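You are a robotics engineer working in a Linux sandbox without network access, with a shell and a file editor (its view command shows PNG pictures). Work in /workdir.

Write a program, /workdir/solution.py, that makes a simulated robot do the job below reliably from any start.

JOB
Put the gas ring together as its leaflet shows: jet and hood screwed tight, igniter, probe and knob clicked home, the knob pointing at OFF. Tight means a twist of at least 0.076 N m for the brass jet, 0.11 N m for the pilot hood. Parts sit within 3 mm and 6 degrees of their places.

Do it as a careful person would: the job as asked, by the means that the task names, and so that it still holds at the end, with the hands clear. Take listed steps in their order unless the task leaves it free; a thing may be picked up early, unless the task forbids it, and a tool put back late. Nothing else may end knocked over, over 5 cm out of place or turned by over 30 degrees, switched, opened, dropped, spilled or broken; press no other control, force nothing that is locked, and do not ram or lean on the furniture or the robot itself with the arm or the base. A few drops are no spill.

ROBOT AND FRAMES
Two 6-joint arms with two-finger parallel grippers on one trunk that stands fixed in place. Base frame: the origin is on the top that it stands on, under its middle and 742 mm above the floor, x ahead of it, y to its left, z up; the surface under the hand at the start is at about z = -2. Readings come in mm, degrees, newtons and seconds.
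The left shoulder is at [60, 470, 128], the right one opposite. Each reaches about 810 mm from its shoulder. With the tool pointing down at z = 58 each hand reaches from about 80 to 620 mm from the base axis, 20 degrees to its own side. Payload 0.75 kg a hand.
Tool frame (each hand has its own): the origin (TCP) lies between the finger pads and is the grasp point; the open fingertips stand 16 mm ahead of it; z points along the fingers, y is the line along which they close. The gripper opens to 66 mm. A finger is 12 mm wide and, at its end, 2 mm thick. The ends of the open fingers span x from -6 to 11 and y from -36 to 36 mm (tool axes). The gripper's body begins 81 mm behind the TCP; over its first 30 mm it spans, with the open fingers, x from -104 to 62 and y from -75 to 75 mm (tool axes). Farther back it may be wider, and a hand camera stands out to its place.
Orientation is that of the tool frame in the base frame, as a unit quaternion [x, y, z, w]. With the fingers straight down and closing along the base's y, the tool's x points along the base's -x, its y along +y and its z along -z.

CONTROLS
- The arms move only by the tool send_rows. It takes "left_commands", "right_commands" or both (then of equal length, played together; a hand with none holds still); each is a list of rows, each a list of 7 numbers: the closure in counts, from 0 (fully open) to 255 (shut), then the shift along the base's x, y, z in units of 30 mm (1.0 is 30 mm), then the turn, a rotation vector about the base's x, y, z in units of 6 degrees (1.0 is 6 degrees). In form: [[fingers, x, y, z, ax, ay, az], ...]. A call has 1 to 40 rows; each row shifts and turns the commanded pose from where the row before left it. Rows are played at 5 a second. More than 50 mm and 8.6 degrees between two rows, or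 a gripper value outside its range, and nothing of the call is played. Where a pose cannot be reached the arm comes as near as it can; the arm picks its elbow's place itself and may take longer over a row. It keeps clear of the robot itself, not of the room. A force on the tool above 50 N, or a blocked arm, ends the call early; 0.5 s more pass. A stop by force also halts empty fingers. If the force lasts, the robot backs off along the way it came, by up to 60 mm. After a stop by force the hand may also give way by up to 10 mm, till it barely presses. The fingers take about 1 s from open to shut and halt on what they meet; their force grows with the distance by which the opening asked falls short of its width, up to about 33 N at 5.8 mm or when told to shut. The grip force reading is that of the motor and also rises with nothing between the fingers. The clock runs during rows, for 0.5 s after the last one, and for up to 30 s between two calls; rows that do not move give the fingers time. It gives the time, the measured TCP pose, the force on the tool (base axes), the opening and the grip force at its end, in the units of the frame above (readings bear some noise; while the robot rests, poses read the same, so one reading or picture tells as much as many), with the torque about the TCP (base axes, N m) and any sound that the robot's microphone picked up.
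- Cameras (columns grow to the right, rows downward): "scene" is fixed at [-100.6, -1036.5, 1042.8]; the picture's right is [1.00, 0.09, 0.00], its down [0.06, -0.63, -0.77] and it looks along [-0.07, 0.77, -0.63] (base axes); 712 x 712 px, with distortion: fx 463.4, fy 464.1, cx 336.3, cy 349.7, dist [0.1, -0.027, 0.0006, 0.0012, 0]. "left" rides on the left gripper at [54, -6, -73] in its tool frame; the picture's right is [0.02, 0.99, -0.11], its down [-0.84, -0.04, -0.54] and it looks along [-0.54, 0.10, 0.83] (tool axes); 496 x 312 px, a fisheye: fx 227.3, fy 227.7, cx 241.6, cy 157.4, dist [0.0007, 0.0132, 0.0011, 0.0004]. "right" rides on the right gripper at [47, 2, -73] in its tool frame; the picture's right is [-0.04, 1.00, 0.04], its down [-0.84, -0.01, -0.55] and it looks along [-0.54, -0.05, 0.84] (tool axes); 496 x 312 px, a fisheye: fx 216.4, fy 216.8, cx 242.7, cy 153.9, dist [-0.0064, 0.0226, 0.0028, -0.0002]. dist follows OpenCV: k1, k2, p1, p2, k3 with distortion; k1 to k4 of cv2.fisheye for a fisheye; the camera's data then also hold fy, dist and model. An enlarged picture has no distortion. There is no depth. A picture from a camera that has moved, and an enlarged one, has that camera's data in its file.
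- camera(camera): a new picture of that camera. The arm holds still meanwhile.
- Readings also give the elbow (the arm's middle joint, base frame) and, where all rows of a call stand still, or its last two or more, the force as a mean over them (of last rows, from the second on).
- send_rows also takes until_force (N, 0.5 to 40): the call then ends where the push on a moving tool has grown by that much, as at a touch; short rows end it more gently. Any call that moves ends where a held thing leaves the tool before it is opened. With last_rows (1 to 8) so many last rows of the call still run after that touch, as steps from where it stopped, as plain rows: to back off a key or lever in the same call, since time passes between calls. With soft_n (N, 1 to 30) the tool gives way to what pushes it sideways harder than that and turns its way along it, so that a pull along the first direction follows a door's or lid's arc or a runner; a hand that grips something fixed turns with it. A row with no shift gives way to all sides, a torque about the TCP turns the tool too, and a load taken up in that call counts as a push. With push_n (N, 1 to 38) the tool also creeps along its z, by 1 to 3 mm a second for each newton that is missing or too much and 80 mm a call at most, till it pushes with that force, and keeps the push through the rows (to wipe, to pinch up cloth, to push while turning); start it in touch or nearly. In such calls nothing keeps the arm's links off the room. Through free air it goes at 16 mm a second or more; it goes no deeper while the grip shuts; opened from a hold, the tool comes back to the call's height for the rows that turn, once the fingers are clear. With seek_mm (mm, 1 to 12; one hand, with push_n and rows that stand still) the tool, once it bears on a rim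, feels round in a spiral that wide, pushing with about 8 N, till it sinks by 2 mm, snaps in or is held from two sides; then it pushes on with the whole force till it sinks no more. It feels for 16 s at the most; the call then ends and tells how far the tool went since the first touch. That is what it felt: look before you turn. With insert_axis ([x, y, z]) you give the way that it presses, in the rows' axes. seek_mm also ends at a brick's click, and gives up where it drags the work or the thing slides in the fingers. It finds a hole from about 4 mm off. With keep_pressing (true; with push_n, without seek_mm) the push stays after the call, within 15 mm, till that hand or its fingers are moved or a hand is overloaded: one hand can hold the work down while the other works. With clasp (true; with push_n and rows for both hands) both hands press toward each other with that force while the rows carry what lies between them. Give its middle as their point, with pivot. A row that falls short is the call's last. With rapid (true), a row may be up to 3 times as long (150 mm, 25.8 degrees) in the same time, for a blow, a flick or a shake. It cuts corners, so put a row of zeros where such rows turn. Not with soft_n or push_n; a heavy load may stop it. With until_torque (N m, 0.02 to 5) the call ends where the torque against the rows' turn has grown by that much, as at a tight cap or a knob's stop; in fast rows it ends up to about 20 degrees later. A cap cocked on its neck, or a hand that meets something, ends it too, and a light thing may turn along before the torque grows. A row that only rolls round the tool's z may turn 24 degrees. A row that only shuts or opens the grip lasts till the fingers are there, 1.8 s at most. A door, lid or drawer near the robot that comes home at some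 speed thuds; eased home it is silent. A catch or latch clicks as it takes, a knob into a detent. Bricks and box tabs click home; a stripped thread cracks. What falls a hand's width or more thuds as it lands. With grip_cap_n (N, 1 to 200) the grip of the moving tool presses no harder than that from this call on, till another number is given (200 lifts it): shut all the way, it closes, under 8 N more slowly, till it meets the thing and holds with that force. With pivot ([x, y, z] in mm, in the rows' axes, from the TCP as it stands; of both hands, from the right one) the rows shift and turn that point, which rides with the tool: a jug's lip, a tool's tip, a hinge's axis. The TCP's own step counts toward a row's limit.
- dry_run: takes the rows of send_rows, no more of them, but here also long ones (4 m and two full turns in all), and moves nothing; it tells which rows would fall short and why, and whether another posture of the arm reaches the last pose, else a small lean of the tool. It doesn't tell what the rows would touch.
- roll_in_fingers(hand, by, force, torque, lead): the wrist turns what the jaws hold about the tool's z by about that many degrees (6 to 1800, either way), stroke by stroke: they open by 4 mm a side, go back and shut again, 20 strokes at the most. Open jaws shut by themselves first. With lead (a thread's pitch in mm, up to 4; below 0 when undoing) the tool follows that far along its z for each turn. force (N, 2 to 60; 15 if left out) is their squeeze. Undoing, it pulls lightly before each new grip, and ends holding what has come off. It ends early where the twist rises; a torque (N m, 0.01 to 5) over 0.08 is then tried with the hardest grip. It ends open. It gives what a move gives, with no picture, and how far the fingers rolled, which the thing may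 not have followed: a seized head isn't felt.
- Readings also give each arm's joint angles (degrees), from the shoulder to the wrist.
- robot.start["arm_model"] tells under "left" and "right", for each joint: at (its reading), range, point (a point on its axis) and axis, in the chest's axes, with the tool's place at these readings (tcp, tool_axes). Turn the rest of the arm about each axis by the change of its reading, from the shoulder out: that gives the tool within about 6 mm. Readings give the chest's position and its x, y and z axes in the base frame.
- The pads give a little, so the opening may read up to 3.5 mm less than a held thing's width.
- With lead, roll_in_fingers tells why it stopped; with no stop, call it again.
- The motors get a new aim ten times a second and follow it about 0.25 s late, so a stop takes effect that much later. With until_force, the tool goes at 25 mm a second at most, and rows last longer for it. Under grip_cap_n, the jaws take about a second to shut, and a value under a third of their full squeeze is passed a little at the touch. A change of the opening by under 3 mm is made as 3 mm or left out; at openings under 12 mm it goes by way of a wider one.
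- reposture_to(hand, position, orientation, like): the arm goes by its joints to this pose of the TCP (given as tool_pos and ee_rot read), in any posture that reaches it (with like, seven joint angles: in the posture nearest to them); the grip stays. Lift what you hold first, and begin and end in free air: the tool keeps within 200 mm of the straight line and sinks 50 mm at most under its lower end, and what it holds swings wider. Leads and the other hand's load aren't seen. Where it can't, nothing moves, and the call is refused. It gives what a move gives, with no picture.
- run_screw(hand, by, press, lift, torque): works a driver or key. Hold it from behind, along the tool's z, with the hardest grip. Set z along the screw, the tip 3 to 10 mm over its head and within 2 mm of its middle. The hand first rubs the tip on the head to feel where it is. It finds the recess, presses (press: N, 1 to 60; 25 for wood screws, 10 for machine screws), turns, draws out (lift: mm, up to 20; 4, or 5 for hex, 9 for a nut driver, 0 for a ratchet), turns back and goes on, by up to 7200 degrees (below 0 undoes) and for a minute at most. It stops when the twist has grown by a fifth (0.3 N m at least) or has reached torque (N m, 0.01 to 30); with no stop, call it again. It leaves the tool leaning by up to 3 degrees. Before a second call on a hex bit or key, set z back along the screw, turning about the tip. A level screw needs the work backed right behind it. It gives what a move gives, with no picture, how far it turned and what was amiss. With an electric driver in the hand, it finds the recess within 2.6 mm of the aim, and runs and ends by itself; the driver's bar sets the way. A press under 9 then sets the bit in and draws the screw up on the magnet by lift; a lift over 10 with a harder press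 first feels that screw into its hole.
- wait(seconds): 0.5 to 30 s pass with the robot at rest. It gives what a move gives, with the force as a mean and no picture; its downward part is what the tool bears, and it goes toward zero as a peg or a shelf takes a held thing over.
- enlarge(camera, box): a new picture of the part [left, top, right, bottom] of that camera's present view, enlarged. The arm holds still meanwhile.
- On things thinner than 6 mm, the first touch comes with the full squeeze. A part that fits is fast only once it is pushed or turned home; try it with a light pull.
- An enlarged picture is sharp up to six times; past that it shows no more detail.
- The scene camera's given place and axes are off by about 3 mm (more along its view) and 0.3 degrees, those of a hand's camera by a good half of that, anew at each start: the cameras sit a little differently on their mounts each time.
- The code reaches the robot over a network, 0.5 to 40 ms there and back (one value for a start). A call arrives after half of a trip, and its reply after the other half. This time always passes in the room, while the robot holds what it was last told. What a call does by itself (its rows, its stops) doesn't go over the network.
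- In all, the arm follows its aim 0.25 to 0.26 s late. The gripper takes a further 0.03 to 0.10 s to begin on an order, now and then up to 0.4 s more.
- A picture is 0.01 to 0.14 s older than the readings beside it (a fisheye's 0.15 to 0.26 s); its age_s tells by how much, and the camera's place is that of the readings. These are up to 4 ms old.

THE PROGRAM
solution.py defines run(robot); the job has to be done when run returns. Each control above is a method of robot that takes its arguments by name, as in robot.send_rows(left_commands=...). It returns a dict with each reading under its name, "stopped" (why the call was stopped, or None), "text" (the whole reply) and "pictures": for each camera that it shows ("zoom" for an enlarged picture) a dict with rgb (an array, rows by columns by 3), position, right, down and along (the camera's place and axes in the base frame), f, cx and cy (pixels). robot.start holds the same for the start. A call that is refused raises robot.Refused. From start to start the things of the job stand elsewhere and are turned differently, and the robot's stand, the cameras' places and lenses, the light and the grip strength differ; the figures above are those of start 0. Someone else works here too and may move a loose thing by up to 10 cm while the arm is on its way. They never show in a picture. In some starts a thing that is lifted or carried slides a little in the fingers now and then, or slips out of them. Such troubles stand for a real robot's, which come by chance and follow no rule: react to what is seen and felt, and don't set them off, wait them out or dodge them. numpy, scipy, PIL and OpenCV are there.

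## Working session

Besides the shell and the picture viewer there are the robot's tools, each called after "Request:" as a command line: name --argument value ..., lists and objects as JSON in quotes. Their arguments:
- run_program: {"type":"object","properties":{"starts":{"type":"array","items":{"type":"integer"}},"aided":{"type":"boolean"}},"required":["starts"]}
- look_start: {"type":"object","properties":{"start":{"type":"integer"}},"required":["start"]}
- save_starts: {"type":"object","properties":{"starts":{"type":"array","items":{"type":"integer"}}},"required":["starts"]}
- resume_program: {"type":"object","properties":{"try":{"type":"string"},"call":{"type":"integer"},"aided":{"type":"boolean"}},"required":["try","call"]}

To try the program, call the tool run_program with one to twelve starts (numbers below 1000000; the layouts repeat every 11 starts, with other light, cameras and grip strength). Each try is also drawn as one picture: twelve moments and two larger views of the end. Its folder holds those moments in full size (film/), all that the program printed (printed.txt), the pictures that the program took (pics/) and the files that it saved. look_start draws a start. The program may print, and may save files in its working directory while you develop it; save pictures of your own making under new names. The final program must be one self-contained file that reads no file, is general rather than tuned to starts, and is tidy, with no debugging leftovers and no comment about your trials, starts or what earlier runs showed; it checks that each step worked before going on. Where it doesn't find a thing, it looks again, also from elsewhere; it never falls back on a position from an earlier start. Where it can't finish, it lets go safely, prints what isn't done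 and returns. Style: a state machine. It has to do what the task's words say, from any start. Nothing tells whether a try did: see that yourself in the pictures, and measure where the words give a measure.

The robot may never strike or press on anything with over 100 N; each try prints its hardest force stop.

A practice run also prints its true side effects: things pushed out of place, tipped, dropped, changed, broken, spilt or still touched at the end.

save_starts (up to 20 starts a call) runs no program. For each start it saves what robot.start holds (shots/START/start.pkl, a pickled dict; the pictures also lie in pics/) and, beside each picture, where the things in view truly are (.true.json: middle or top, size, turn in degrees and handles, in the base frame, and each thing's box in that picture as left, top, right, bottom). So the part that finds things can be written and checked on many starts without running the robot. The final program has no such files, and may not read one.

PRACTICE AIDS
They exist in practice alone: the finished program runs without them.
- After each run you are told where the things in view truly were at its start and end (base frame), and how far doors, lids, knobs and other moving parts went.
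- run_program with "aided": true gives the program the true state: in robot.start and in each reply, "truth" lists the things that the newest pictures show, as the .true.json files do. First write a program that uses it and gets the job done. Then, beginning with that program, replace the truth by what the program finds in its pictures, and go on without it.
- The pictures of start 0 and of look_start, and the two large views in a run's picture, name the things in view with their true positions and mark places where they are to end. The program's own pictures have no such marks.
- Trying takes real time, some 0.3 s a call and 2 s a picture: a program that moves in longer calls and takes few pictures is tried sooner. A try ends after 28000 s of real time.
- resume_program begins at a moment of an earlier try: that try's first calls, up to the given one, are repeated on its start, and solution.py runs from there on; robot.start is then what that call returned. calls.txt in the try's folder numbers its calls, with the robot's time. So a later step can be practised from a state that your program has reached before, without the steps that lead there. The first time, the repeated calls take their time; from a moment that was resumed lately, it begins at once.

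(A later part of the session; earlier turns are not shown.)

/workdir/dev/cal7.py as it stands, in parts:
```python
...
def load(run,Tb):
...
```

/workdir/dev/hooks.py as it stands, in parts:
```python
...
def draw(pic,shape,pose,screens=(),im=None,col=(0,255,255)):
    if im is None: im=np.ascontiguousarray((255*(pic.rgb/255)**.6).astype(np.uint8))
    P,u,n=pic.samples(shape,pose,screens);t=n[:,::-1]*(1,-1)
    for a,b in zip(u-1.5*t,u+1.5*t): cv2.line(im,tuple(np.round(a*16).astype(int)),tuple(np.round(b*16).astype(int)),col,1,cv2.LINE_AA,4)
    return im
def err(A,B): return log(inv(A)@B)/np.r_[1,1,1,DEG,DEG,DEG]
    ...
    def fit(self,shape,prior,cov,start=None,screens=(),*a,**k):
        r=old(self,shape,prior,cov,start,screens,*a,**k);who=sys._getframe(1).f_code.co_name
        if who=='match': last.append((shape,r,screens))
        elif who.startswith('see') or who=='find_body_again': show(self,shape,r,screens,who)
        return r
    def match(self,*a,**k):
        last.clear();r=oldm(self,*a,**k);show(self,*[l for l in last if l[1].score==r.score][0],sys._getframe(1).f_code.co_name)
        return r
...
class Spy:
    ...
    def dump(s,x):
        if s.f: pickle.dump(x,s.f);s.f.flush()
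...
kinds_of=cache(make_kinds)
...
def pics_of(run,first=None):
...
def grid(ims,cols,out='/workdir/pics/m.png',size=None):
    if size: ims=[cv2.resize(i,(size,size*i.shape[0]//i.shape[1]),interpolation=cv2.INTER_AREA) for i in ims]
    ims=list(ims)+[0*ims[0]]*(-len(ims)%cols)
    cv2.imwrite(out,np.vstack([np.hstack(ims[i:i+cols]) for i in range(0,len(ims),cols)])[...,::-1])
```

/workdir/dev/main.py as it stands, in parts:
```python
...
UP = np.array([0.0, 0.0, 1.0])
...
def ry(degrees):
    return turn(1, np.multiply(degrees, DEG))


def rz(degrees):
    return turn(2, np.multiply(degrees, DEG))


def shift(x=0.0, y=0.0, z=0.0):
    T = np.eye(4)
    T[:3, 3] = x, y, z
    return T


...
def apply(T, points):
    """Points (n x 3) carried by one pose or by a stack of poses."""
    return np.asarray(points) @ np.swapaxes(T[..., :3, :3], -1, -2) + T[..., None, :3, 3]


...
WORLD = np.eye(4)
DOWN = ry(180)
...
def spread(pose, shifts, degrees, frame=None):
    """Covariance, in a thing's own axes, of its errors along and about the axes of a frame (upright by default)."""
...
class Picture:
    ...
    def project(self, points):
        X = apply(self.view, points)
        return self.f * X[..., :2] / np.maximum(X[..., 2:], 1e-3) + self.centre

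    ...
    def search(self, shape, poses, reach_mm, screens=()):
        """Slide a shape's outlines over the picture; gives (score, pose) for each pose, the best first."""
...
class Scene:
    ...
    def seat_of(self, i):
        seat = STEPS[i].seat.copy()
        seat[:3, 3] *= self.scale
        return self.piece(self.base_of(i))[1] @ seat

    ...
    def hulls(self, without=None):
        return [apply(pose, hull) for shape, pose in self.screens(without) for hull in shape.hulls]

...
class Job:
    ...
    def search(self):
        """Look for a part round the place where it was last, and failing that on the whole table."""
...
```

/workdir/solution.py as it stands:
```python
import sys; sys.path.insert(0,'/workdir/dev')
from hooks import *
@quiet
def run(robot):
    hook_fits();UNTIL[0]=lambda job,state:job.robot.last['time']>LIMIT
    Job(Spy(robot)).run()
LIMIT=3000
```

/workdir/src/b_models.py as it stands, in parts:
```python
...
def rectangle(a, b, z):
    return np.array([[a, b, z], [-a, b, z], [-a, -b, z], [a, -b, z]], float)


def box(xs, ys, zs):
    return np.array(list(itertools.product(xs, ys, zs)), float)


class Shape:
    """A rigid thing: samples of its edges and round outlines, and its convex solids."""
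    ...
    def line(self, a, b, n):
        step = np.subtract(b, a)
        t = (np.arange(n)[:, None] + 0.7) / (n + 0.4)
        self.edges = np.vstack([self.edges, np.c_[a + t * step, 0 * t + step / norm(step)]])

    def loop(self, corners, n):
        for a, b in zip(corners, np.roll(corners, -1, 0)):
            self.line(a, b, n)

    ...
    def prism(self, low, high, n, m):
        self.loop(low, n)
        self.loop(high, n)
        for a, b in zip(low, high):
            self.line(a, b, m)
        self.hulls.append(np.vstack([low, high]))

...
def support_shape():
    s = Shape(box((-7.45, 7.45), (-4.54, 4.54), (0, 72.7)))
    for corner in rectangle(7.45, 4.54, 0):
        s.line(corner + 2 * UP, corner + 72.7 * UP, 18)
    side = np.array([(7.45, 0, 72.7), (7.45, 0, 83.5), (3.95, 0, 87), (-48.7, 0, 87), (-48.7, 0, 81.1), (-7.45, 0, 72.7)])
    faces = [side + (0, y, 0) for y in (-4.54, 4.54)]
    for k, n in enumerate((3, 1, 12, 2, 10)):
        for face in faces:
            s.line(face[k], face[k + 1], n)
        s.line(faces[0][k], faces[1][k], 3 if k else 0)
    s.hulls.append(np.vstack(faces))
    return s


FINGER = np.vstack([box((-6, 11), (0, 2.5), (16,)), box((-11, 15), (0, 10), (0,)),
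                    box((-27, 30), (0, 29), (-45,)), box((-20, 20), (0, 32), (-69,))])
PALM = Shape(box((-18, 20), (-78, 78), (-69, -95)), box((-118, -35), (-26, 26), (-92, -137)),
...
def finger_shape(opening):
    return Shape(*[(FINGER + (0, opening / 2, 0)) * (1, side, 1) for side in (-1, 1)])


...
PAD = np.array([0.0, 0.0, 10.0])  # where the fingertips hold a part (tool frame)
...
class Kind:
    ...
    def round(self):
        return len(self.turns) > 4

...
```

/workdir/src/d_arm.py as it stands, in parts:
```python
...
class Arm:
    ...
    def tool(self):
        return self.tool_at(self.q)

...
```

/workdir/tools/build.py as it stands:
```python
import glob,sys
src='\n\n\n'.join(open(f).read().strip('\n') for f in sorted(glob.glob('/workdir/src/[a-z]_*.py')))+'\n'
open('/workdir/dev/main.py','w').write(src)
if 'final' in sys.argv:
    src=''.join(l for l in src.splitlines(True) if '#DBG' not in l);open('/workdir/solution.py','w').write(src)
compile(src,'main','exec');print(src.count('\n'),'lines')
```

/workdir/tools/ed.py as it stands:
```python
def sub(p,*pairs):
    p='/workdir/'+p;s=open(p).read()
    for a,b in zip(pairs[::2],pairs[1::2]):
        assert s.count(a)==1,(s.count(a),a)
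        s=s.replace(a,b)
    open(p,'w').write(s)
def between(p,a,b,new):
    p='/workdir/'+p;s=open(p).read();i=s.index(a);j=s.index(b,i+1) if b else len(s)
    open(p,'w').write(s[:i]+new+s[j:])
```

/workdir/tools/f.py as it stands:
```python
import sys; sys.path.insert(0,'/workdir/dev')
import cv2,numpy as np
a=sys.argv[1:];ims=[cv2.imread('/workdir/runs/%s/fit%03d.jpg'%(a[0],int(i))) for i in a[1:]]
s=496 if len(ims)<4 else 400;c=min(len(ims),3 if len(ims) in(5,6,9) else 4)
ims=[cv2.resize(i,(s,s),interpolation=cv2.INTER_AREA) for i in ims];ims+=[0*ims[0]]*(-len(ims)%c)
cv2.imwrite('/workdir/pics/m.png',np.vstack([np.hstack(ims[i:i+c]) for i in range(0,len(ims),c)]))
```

```bash
cd /workdir && awk '/PLAN support/{f=1} f' runs/025_start13/log.txt | grep -v "found\|review\|^> \|  base" | cut -c1-120 | head -22; n=$(awk '/PLAN support/{f=1} f' runs/025_start13/log.txt | grep -o "^#[0-9]*" | head -1 | tr -d '#'); python3 tools/f.py 025_start13 $((n+1)) $((n+3)) $((n+4)) $((n+6)) $((n+9)) $((n+11))
```

```text
PLAN support 11 cost 5.3 R to 11 True lean 31 [ 332.43 -160.27   -4.01] [184.92 141.25  21.83]
#147   part 0.75 1.0 [ 0.83 -1.13  0.89  1.19  1.21 -0.7 ]
#148   part 0.74 1.0 [-1.25 -1.04 -0.74 -0.79  0.89  0.14]
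   at part -1.1 [ 0.21 -0.02  1.12 -0.09  0.    0.17] [ 7.2 11.6 -1.3]
#149   held 0.55 9.0 [-0.52  0.    0.48 -0.   -0.21 -0.02]
#150   held 0.6 9.0 [ 1.15  0.01 -1.38 -0.03  3.12  0.01]
#151   body 0.59 [-0.99  0.26 -0.   -0.    0.    0.02]
   entry [-0.68  0.34 15.9   0.23  0.38 -0.  ] [3.  7.6 2.6]
   down [-0.09  1.09 -0.48  0.54  0.56 -0.11] [ 5.8 12.8  2.6] set()
#153   held 0.6 9.0 [ 1.26  0.01 -1.2  -0.04  2.04  0.02]
   SEAT support [ 3.18  1.19  1.57 -0.15]
#154   body 0.5 [ 0.16  0.17 -0.68 -0.02  0.05  0.02]
#156   part 0.63 0.71 [-0.    0.58  3.71  0.15 -3.25  0.05]
   CHECK support [0.58 3.71 3.25 0.05] [np.float64(-1.6), np.float64(2.9)]
PLAN support 11 cost 0.1 L to 11 True lean 3 [184.08 139.89  24.88] [184.51 140.28  21.17]
#157   part 0.62 1.0 [ 4.54  0.51  0.26  0.6  -1.88 -0.51]
#158   part 0.58 1.0 [ 0.05 -0.16 -0.22 -0.12 -0.04 -0.12]
   at part -0.9 [-0.04  0.05  0.87  0.05  0.18  0.02] [ 1.  -0.6  4. ]
#159   held 0.59 9.0 [-0.59  0.48  0.02  0.82 -0.12  0.37]
#160   held 0.63 9.0 [ 0.26 -0.33  0.56  0.35 -2.34 -0.31]
#161   body 0.7 [-0.15 -0.32  0.27  0.   -0.03 -0.03]
   entry [-0.5   0.14 19.32 -0.09  0.19 -0.15] [ 1.3 -3.4 14.1]
```

View /workdir/pics/m.png

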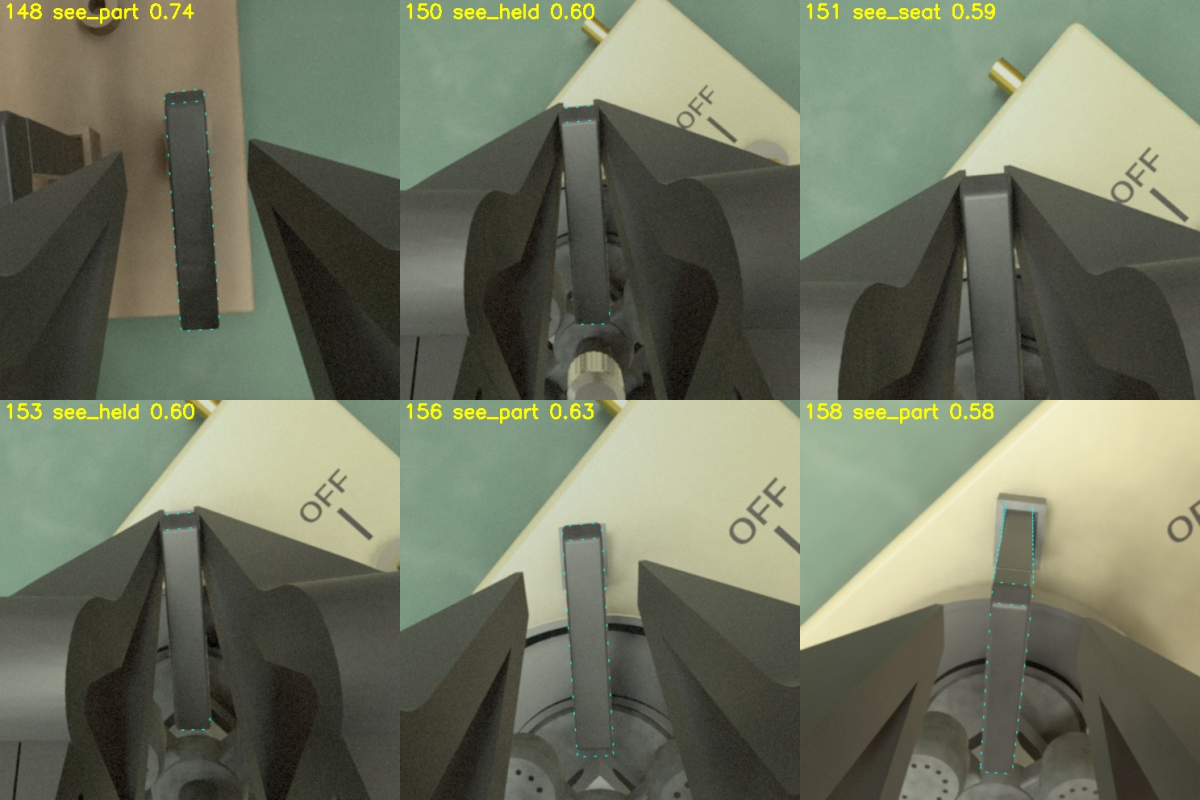

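```bash
cd /workdir && cat > dev/t.py <<'E'
import sys; sys.path.insert(0,'dev')
from hooks import *
out=[]
for run in ('025_start1','025_start13'):
  for n,state,job,p in pics_of(run):
    if job.part is not None and job.part.kind.name=='support' and state in('approach','take','seat','carry','check','set_down'):
        out.append((run,n,state,p,job.part.pose,job.grasp,job.scene.scale,job.scene.seat_of(job.move.seat) if job.move.seat else None,job.scene.table))
pickle.dump(out,open('runs/sup.pkl','wb'))
print(len(out))
for i,o in enumerate(out):
    if o[2]=='approach': print(i,o[0],o[1],round(o[4][2,2],2),end=' | ')
E
python3 dev/t.py
```

```text
160
0 025_start1 1213 1.0 | 1 025_start1 1216 1.0 | 8 025_start1 1267 1.0 | 9 025_start1 1270 1.0 | 22 025_start1 1350 1.0 | 23 025_start1 1353 1.0 | 61 025_start13 1230 1.0 | 62 025_start13 1233 1.0 | 69 025_start13 1277 1.0 | 70 025_start13 1280 1.0 | 80 025_start13 1351 1.0 | 81 025_start13 1354 1.0 | 115 025_start13 1608 1.0 | 116 025_start13 1611 1.0 | 121 025_start13 1662 1.0 | 122 025_start13 1665 1.0 | 141 025_start13 1806 1.0 | 142 025_start13 1809 1.0 | 
```

```bash
cd /workdir && cat > dev/t.py <<'E'
import sys; sys.path.insert(0,'dev')
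from hooks import *
D=pickle.load(open('runs/sup.pkl','rb'))
ims=[]
for i in (1,3,72,74,118,124,144,146):
    run,n,state,p,pose,grasp,scale,seat,table=D[i]
    T=pose if grasp is None else p.tool@inv(grasp)
    u=p.project(apply(T,[(0,0,10)]))[0].astype(int);u=np.clip(u,60,436)
    im=(255*(p.rgb/255)**.6).astype(np.uint8)[u[1]-60:u[1]+60,u[0]-60:u[0]+60]
    ims.append(cv2.resize(im,(360,360),interpolation=cv2.INTER_CUBIC))
grid(ims,4)
E
python3 dev/t.py
```

```text
(no output)
```

View /workdir/pics/m.png

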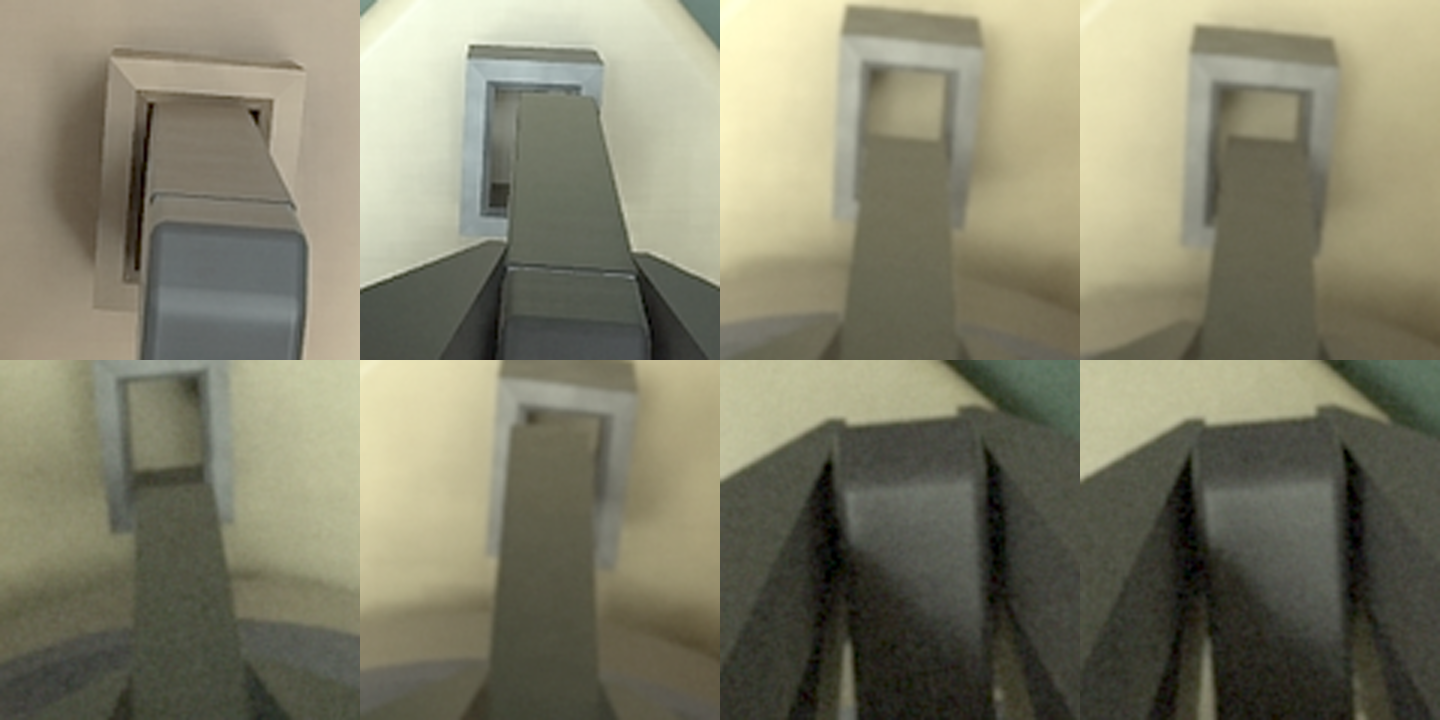

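```bash
cd /workdir && cat tools/ed.py && python3 - <<'E'
import sys; sys.path.insert(0,'tools')
from ed import *
sub('src/b_models.py','''        s.line(corner + 2 * UP, corner + 72.7 * UP, 18)
''','''        s.line(corner + 2 * UP, corner + 72.7 * UP, 18)
    s.loop(rectangle(7.45, 4.54, 0), 6)
''',
'''FINGER = np.vstack([box((-6, 11), (0, 2.5), (16,)), box((-11, 15), (0, 10), (0,)),
                    box((-27, 30), (0, 29), (-45,)), box((-20, 20), (0, 32), (-69,))])''',
'''FINGER = np.vstack([box((-6, 11), (0, 2.5), (16,)), box((-11, 15), (1, 10), (0,)),
                    box((-27, 30), (3.8, 29), (-45,)), box((-20, 20), (5.3, 32), (-69,))])''')
E
python3 tools/build.py; cat > dev/t.py <<'E'
import sys; sys.path.insert(0,'dev')
from hooks import *
D=pickle.load(open('runs/sup.pkl','rb'))
ims=[]
for i in (2,3,5,71,72,74,75,77,117,118,120,123,124,126):
    run,n,state,p,pose,grasp,scale,seat,table=D[i]
    kind=kinds_of(scale)['support'];p.fingers=finger_shape(9)
    if grasp is None: grasp=inv(pose)@p.tool
    pads=p.tool@shift(*PAD)
    g=pads @ ry([0, -3,3,-7, 7, -14, 14, -22, 22]) @ shift(*-PAD) @ inv(grasp)
    f=p.match(kind,g,8,(2,.7,1),(.6,2.5,.6),pads)
    print(i,n,state,round(f.score,2),err(WORLD,inv(f.pose)@pads@inv(DOWN)),err(seat,f.pose))
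    if i in(3,72,77,124): ims.append(cv2.resize(draw(p,kind.shape,f.pose)[100:440,160:330],None,fx=2,fy=2))
grid(ims,4)
E
python3 dev/t.py
```

```text
def sub(p,*pairs):
    p='/workdir/'+p;s=open(p).read()
    for a,b in zip(pairs[::2],pairs[1::2]):
        assert s.count(a)==1,(s.count(a),a)
        s=s.replace(a,b)
    open(p,'w').write(s)
def between(p,a,b,new):
    p='/workdir/'+p;s=open(p).read();i=s.index(a);j=s.index(b,i+1) if b else len(s)
    open(p,'w').write(s[:i]+new+s[j:])
1882 lines
2 1228 take 0.72 [ -0.54  -0.01  73.46 -16.81   1.19 179.16] [-451.61   47.16  -25.03    1.9    -0.52  126.52]
3 1240 seat 0.66 [ -2.98  -0.42  70.62 -11.46   0.23 179.15] [ 3.45 -1.91 31.16 -1.52 -1.34 -0.42]
5 1254 seat 0.71 [ -2.04  -0.19  72.06 -13.08  -0.05 179.44] [-0.6   0.18  3.45 -0.02  0.34  0.48]
71 1290 take 0.6 [  -1.12    0.47   69.03   -0.25   -1.34 -179.52] [ 4.95  1.42  4.42  1.6  -5.43 -1.08]
72 1299 seat 0.56 [ -1.46   0.07  71.13   1.56   1.84 179.96] [ 3.76  0.91 27.31  0.55 -1.53 -0.1 ]
74 1308 seat 0.59 [  -2.72    0.44   68.05    1.92   -0.89 -179.59] [ 2.55 -1.03 21.55 -0.65 -1.11 -0.45]
75 1316 seat 0.69 [  0.85   0.24  72.31  -6.55   0.54 179.84] [-4.02 -1.85 30.6  -1.17  1.17 -0.25]
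77 1337 seat 0.62 [   0.      0.47   71.04    5.9    -2.18 -179.28] [ 0.4   1.53  1.86  1.21 -0.04 -0.93]
117 1621 take 0.62 [  0.87   0.27  70.13  -3.92  -0.52 179.95] [-73.46 285.21 -23.96   0.43  -2.28  48.25]
118 1633 seat 0.68 [  -0.09    0.3    69.04    2.11    0.39 -179.85] [-5.01 -0.97 37.36  0.14  1.63 -0.02]
120 1649 seat 0.61 [   4.58    0.28   67.28    1.32   -0.07 -179.9 ] [-2.09 -0.2   2.99  0.31 -0.81  0.06]
123 1674 take 0.53 [  -2.8    -0.2    68.75    1.43   -1.03 -179.67] [-100.47  100.18    0.27   -1.59    1.8    90.39]
124 1686 seat 0.69 [   1.46    0.09   67.18   -9.55   -1.39 -179.42] [ 4.99  1.84 28.98  0.75 -4.5   0.65]
126 1699 seat 0.62 [   1.78    0.13   67.08   -6.84   -1.3  -179.28] [-6.2  -0.04 17.84  0.05  7.15 -0.76]
```

View /workdir/pics/m.png

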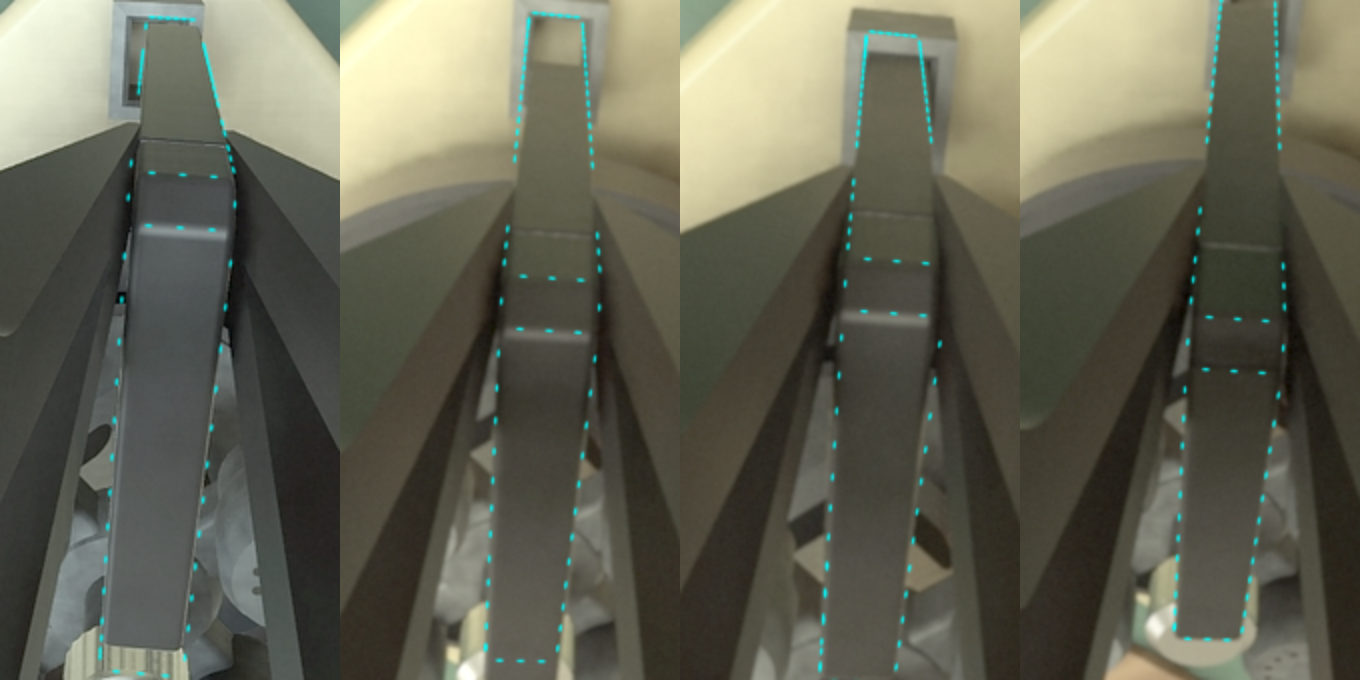

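```bash
cd /workdir && python3 - <<'E'
import sys; sys.path.insert(0,'tools')
from ed import *
between('src/b_models.py','def support_shape','FINGER =','''def support_shape():
    s = Shape()
    s.prism(rectangle(7.45, 4.54, 0), rectangle(7.45, 4.54, 72.7), 0, 12)
    s.loop(rectangle(7.45, 4.54, 0), 10)
    side = np.array([(7.45, 0, 72.7), (7.45, 0, 83.5), (3.95, 0, 87), (-48.7, 0, 87), (-48.7, 0, 81.1), (-7.45, 0, 72.7)])
    faces = [side + (0, y, 0) for y in (-4.54, 4.54)]
    for k, (along, across) in enumerate(((2, 4), (1, 6), (9, 6), (2, 10), (8, 6))):
        for face in faces:
            s.line(face[k], face[k + 1], along)
        s.line(side[k] - (0, 3.6, 0), side[k] + (0, 3.6, 0), across)
    s.hulls.append(np.vstack(faces))
    return s


''')
E
python3 tools/build.py; cat > dev/t.py <<'E'
import sys; sys.path.insert(0,'dev')
from hooks import *
D=pickle.load(open('runs/sup.pkl','rb'))
ims=[]
for i in (2,3,5,71,72,74,75,77,117,118,120,123,124,126):
    run,n,state,p,pose,grasp,scale,seat,table=D[i]
    kind=kinds_of(scale)['support'];p.fingers=finger_shape(9)
    if grasp is None: grasp=inv(pose)@p.tool
    pads=p.tool@shift(*PAD)
    g=pads @ ry(np.arange(-14,15,2)) @ shift(*-PAD) @ inv(grasp)
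    F=[]
    for T in g:
      for dz in(-2,0,2):
        st=p.search(kind.shape,[shift(*dz*p.camera[:3,2])@T],6)[0][1]
        F.append(p.fit(kind.shape,T,spread(T,(2,.7,2),(.6,2.5,.6),pads),st,(),9))
    F.sort(key=lambda f:-f.score);f=F[0]
    e=lambda f:err(WORLD,inv(f.pose)@pads@inv(DOWN)@rz(180))
    print(i,n,state,round(f.score,2),e(f),[(round(float(f.score),2),round(float(e(f)[4]),1)) for f in F[2:20:4]])
    if i in(3,72,118,124): ims.append(cv2.resize(draw(p,kind.shape,f.pose)[90:450,160:330],None,fx=2,fy=2))
grid(ims,4)
E
python3 dev/t.py
```

```text
1881 lines
2 1228 take 0.76 [ -1.11  -0.13  73.51  -0.83 -11.29  -0.19] [(0.75, -8.7), (0.69, -13.8), (0.68, -10.7), (0.64, -12.0), (0.62, -5.2)]
3 1240 seat 0.75 [-1.66 -0.07 74.72 -0.42 -6.68  0.33] [(0.69, -5.3), (0.68, -7.4), (0.62, -0.7), (0.59, -3.9), (0.57, -8.6)]
5 1254 seat 0.74 [-2.08 -0.33 74.06 -1.14 -6.07  0.26] [(0.73, -8.4), (0.72, -8.4), (0.65, -10.5), (0.62, -21.2), (0.59, -21.2)]
71 1290 take 0.63 [ 0.93  0.34 71.29 -0.23 -1.37 -0.1 ] [(0.63, 0.1), (0.63, 0.1), (0.57, -7.6), (0.55, 4.2), (0.55, 4.2)]
72 1299 seat 0.66 [ 0.91  0.22 72.36 -0.63 -4.14 -0.02] [(0.65, -4.1), (0.6, -5.2), (0.58, 4.5), (0.57, -7.8), (0.57, 7.7)]
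74 1308 seat 0.66 [ 0.08  0.2  70.67 -0.37 -4.54 -0.03] [(0.65, -4.5), (0.6, 3.5), (0.59, -1.2), (0.58, -0.6), (0.57, 0.2)]
75 1316 seat 0.72 [ 0.88  0.21 72.38 -0.34 -4.17 -0.08] [(0.63, -7.2), (0.6, -5.2), (0.59, 4.4), (0.59, -7.7), (0.56, 6.1)]
77 1337 seat 0.65 [ 0.14  0.45 71.23 -1.34 -3.77  0.61] [(0.65, -3.8), (0.59, -9.1), (0.58, 1.0), (0.58, -8.3), (0.58, -7.5)]
117 1621 take 0.66 [ 0.89  0.27 70.3   0.3  -2.54  0.01] [(0.63, -7.9), (0.62, -0.4), (0.57, -6.2), (0.56, 4.6), (0.55, -4.8)]
118 1633 seat 0.68 [ 4.54  0.27 69.15  0.3   2.66 -0.01] [(0.67, -2.0), (0.65, -1.3), (0.59, -6.7), (0.58, 10.2), (0.55, 9.2)]
120 1649 seat 0.66 [ 1.58  0.34 71.7  -0.09 -4.32  0.25] [(0.64, -2.8), (0.63, 3.9), (0.58, -0.1), (0.58, -7.9), (0.56, -10.8)]
123 1674 take 0.65 [ 3.12  0.25 68.7  -1.38  4.28  1.2 ] [(0.58, 1.0), (0.57, 6.2), (0.57, 2.7), (0.56, -2.6), (0.53, 6.6)]
124 1686 seat 0.7 [ 1.44  0.18 67.13 -1.01  6.09  0.46] [(0.61, 7.1), (0.59, 12.6), (0.58, 8.8), (0.57, 9.1), (0.56, 15.9)]
126 1699 seat 0.65 [-2.86 -0.56 63.9  -1.15  7.89 -0.15] [(0.65, 7.9), (0.62, 7.9), (0.58, -0.2), (0.57, -0.6), (0.55, 9.1)]
```

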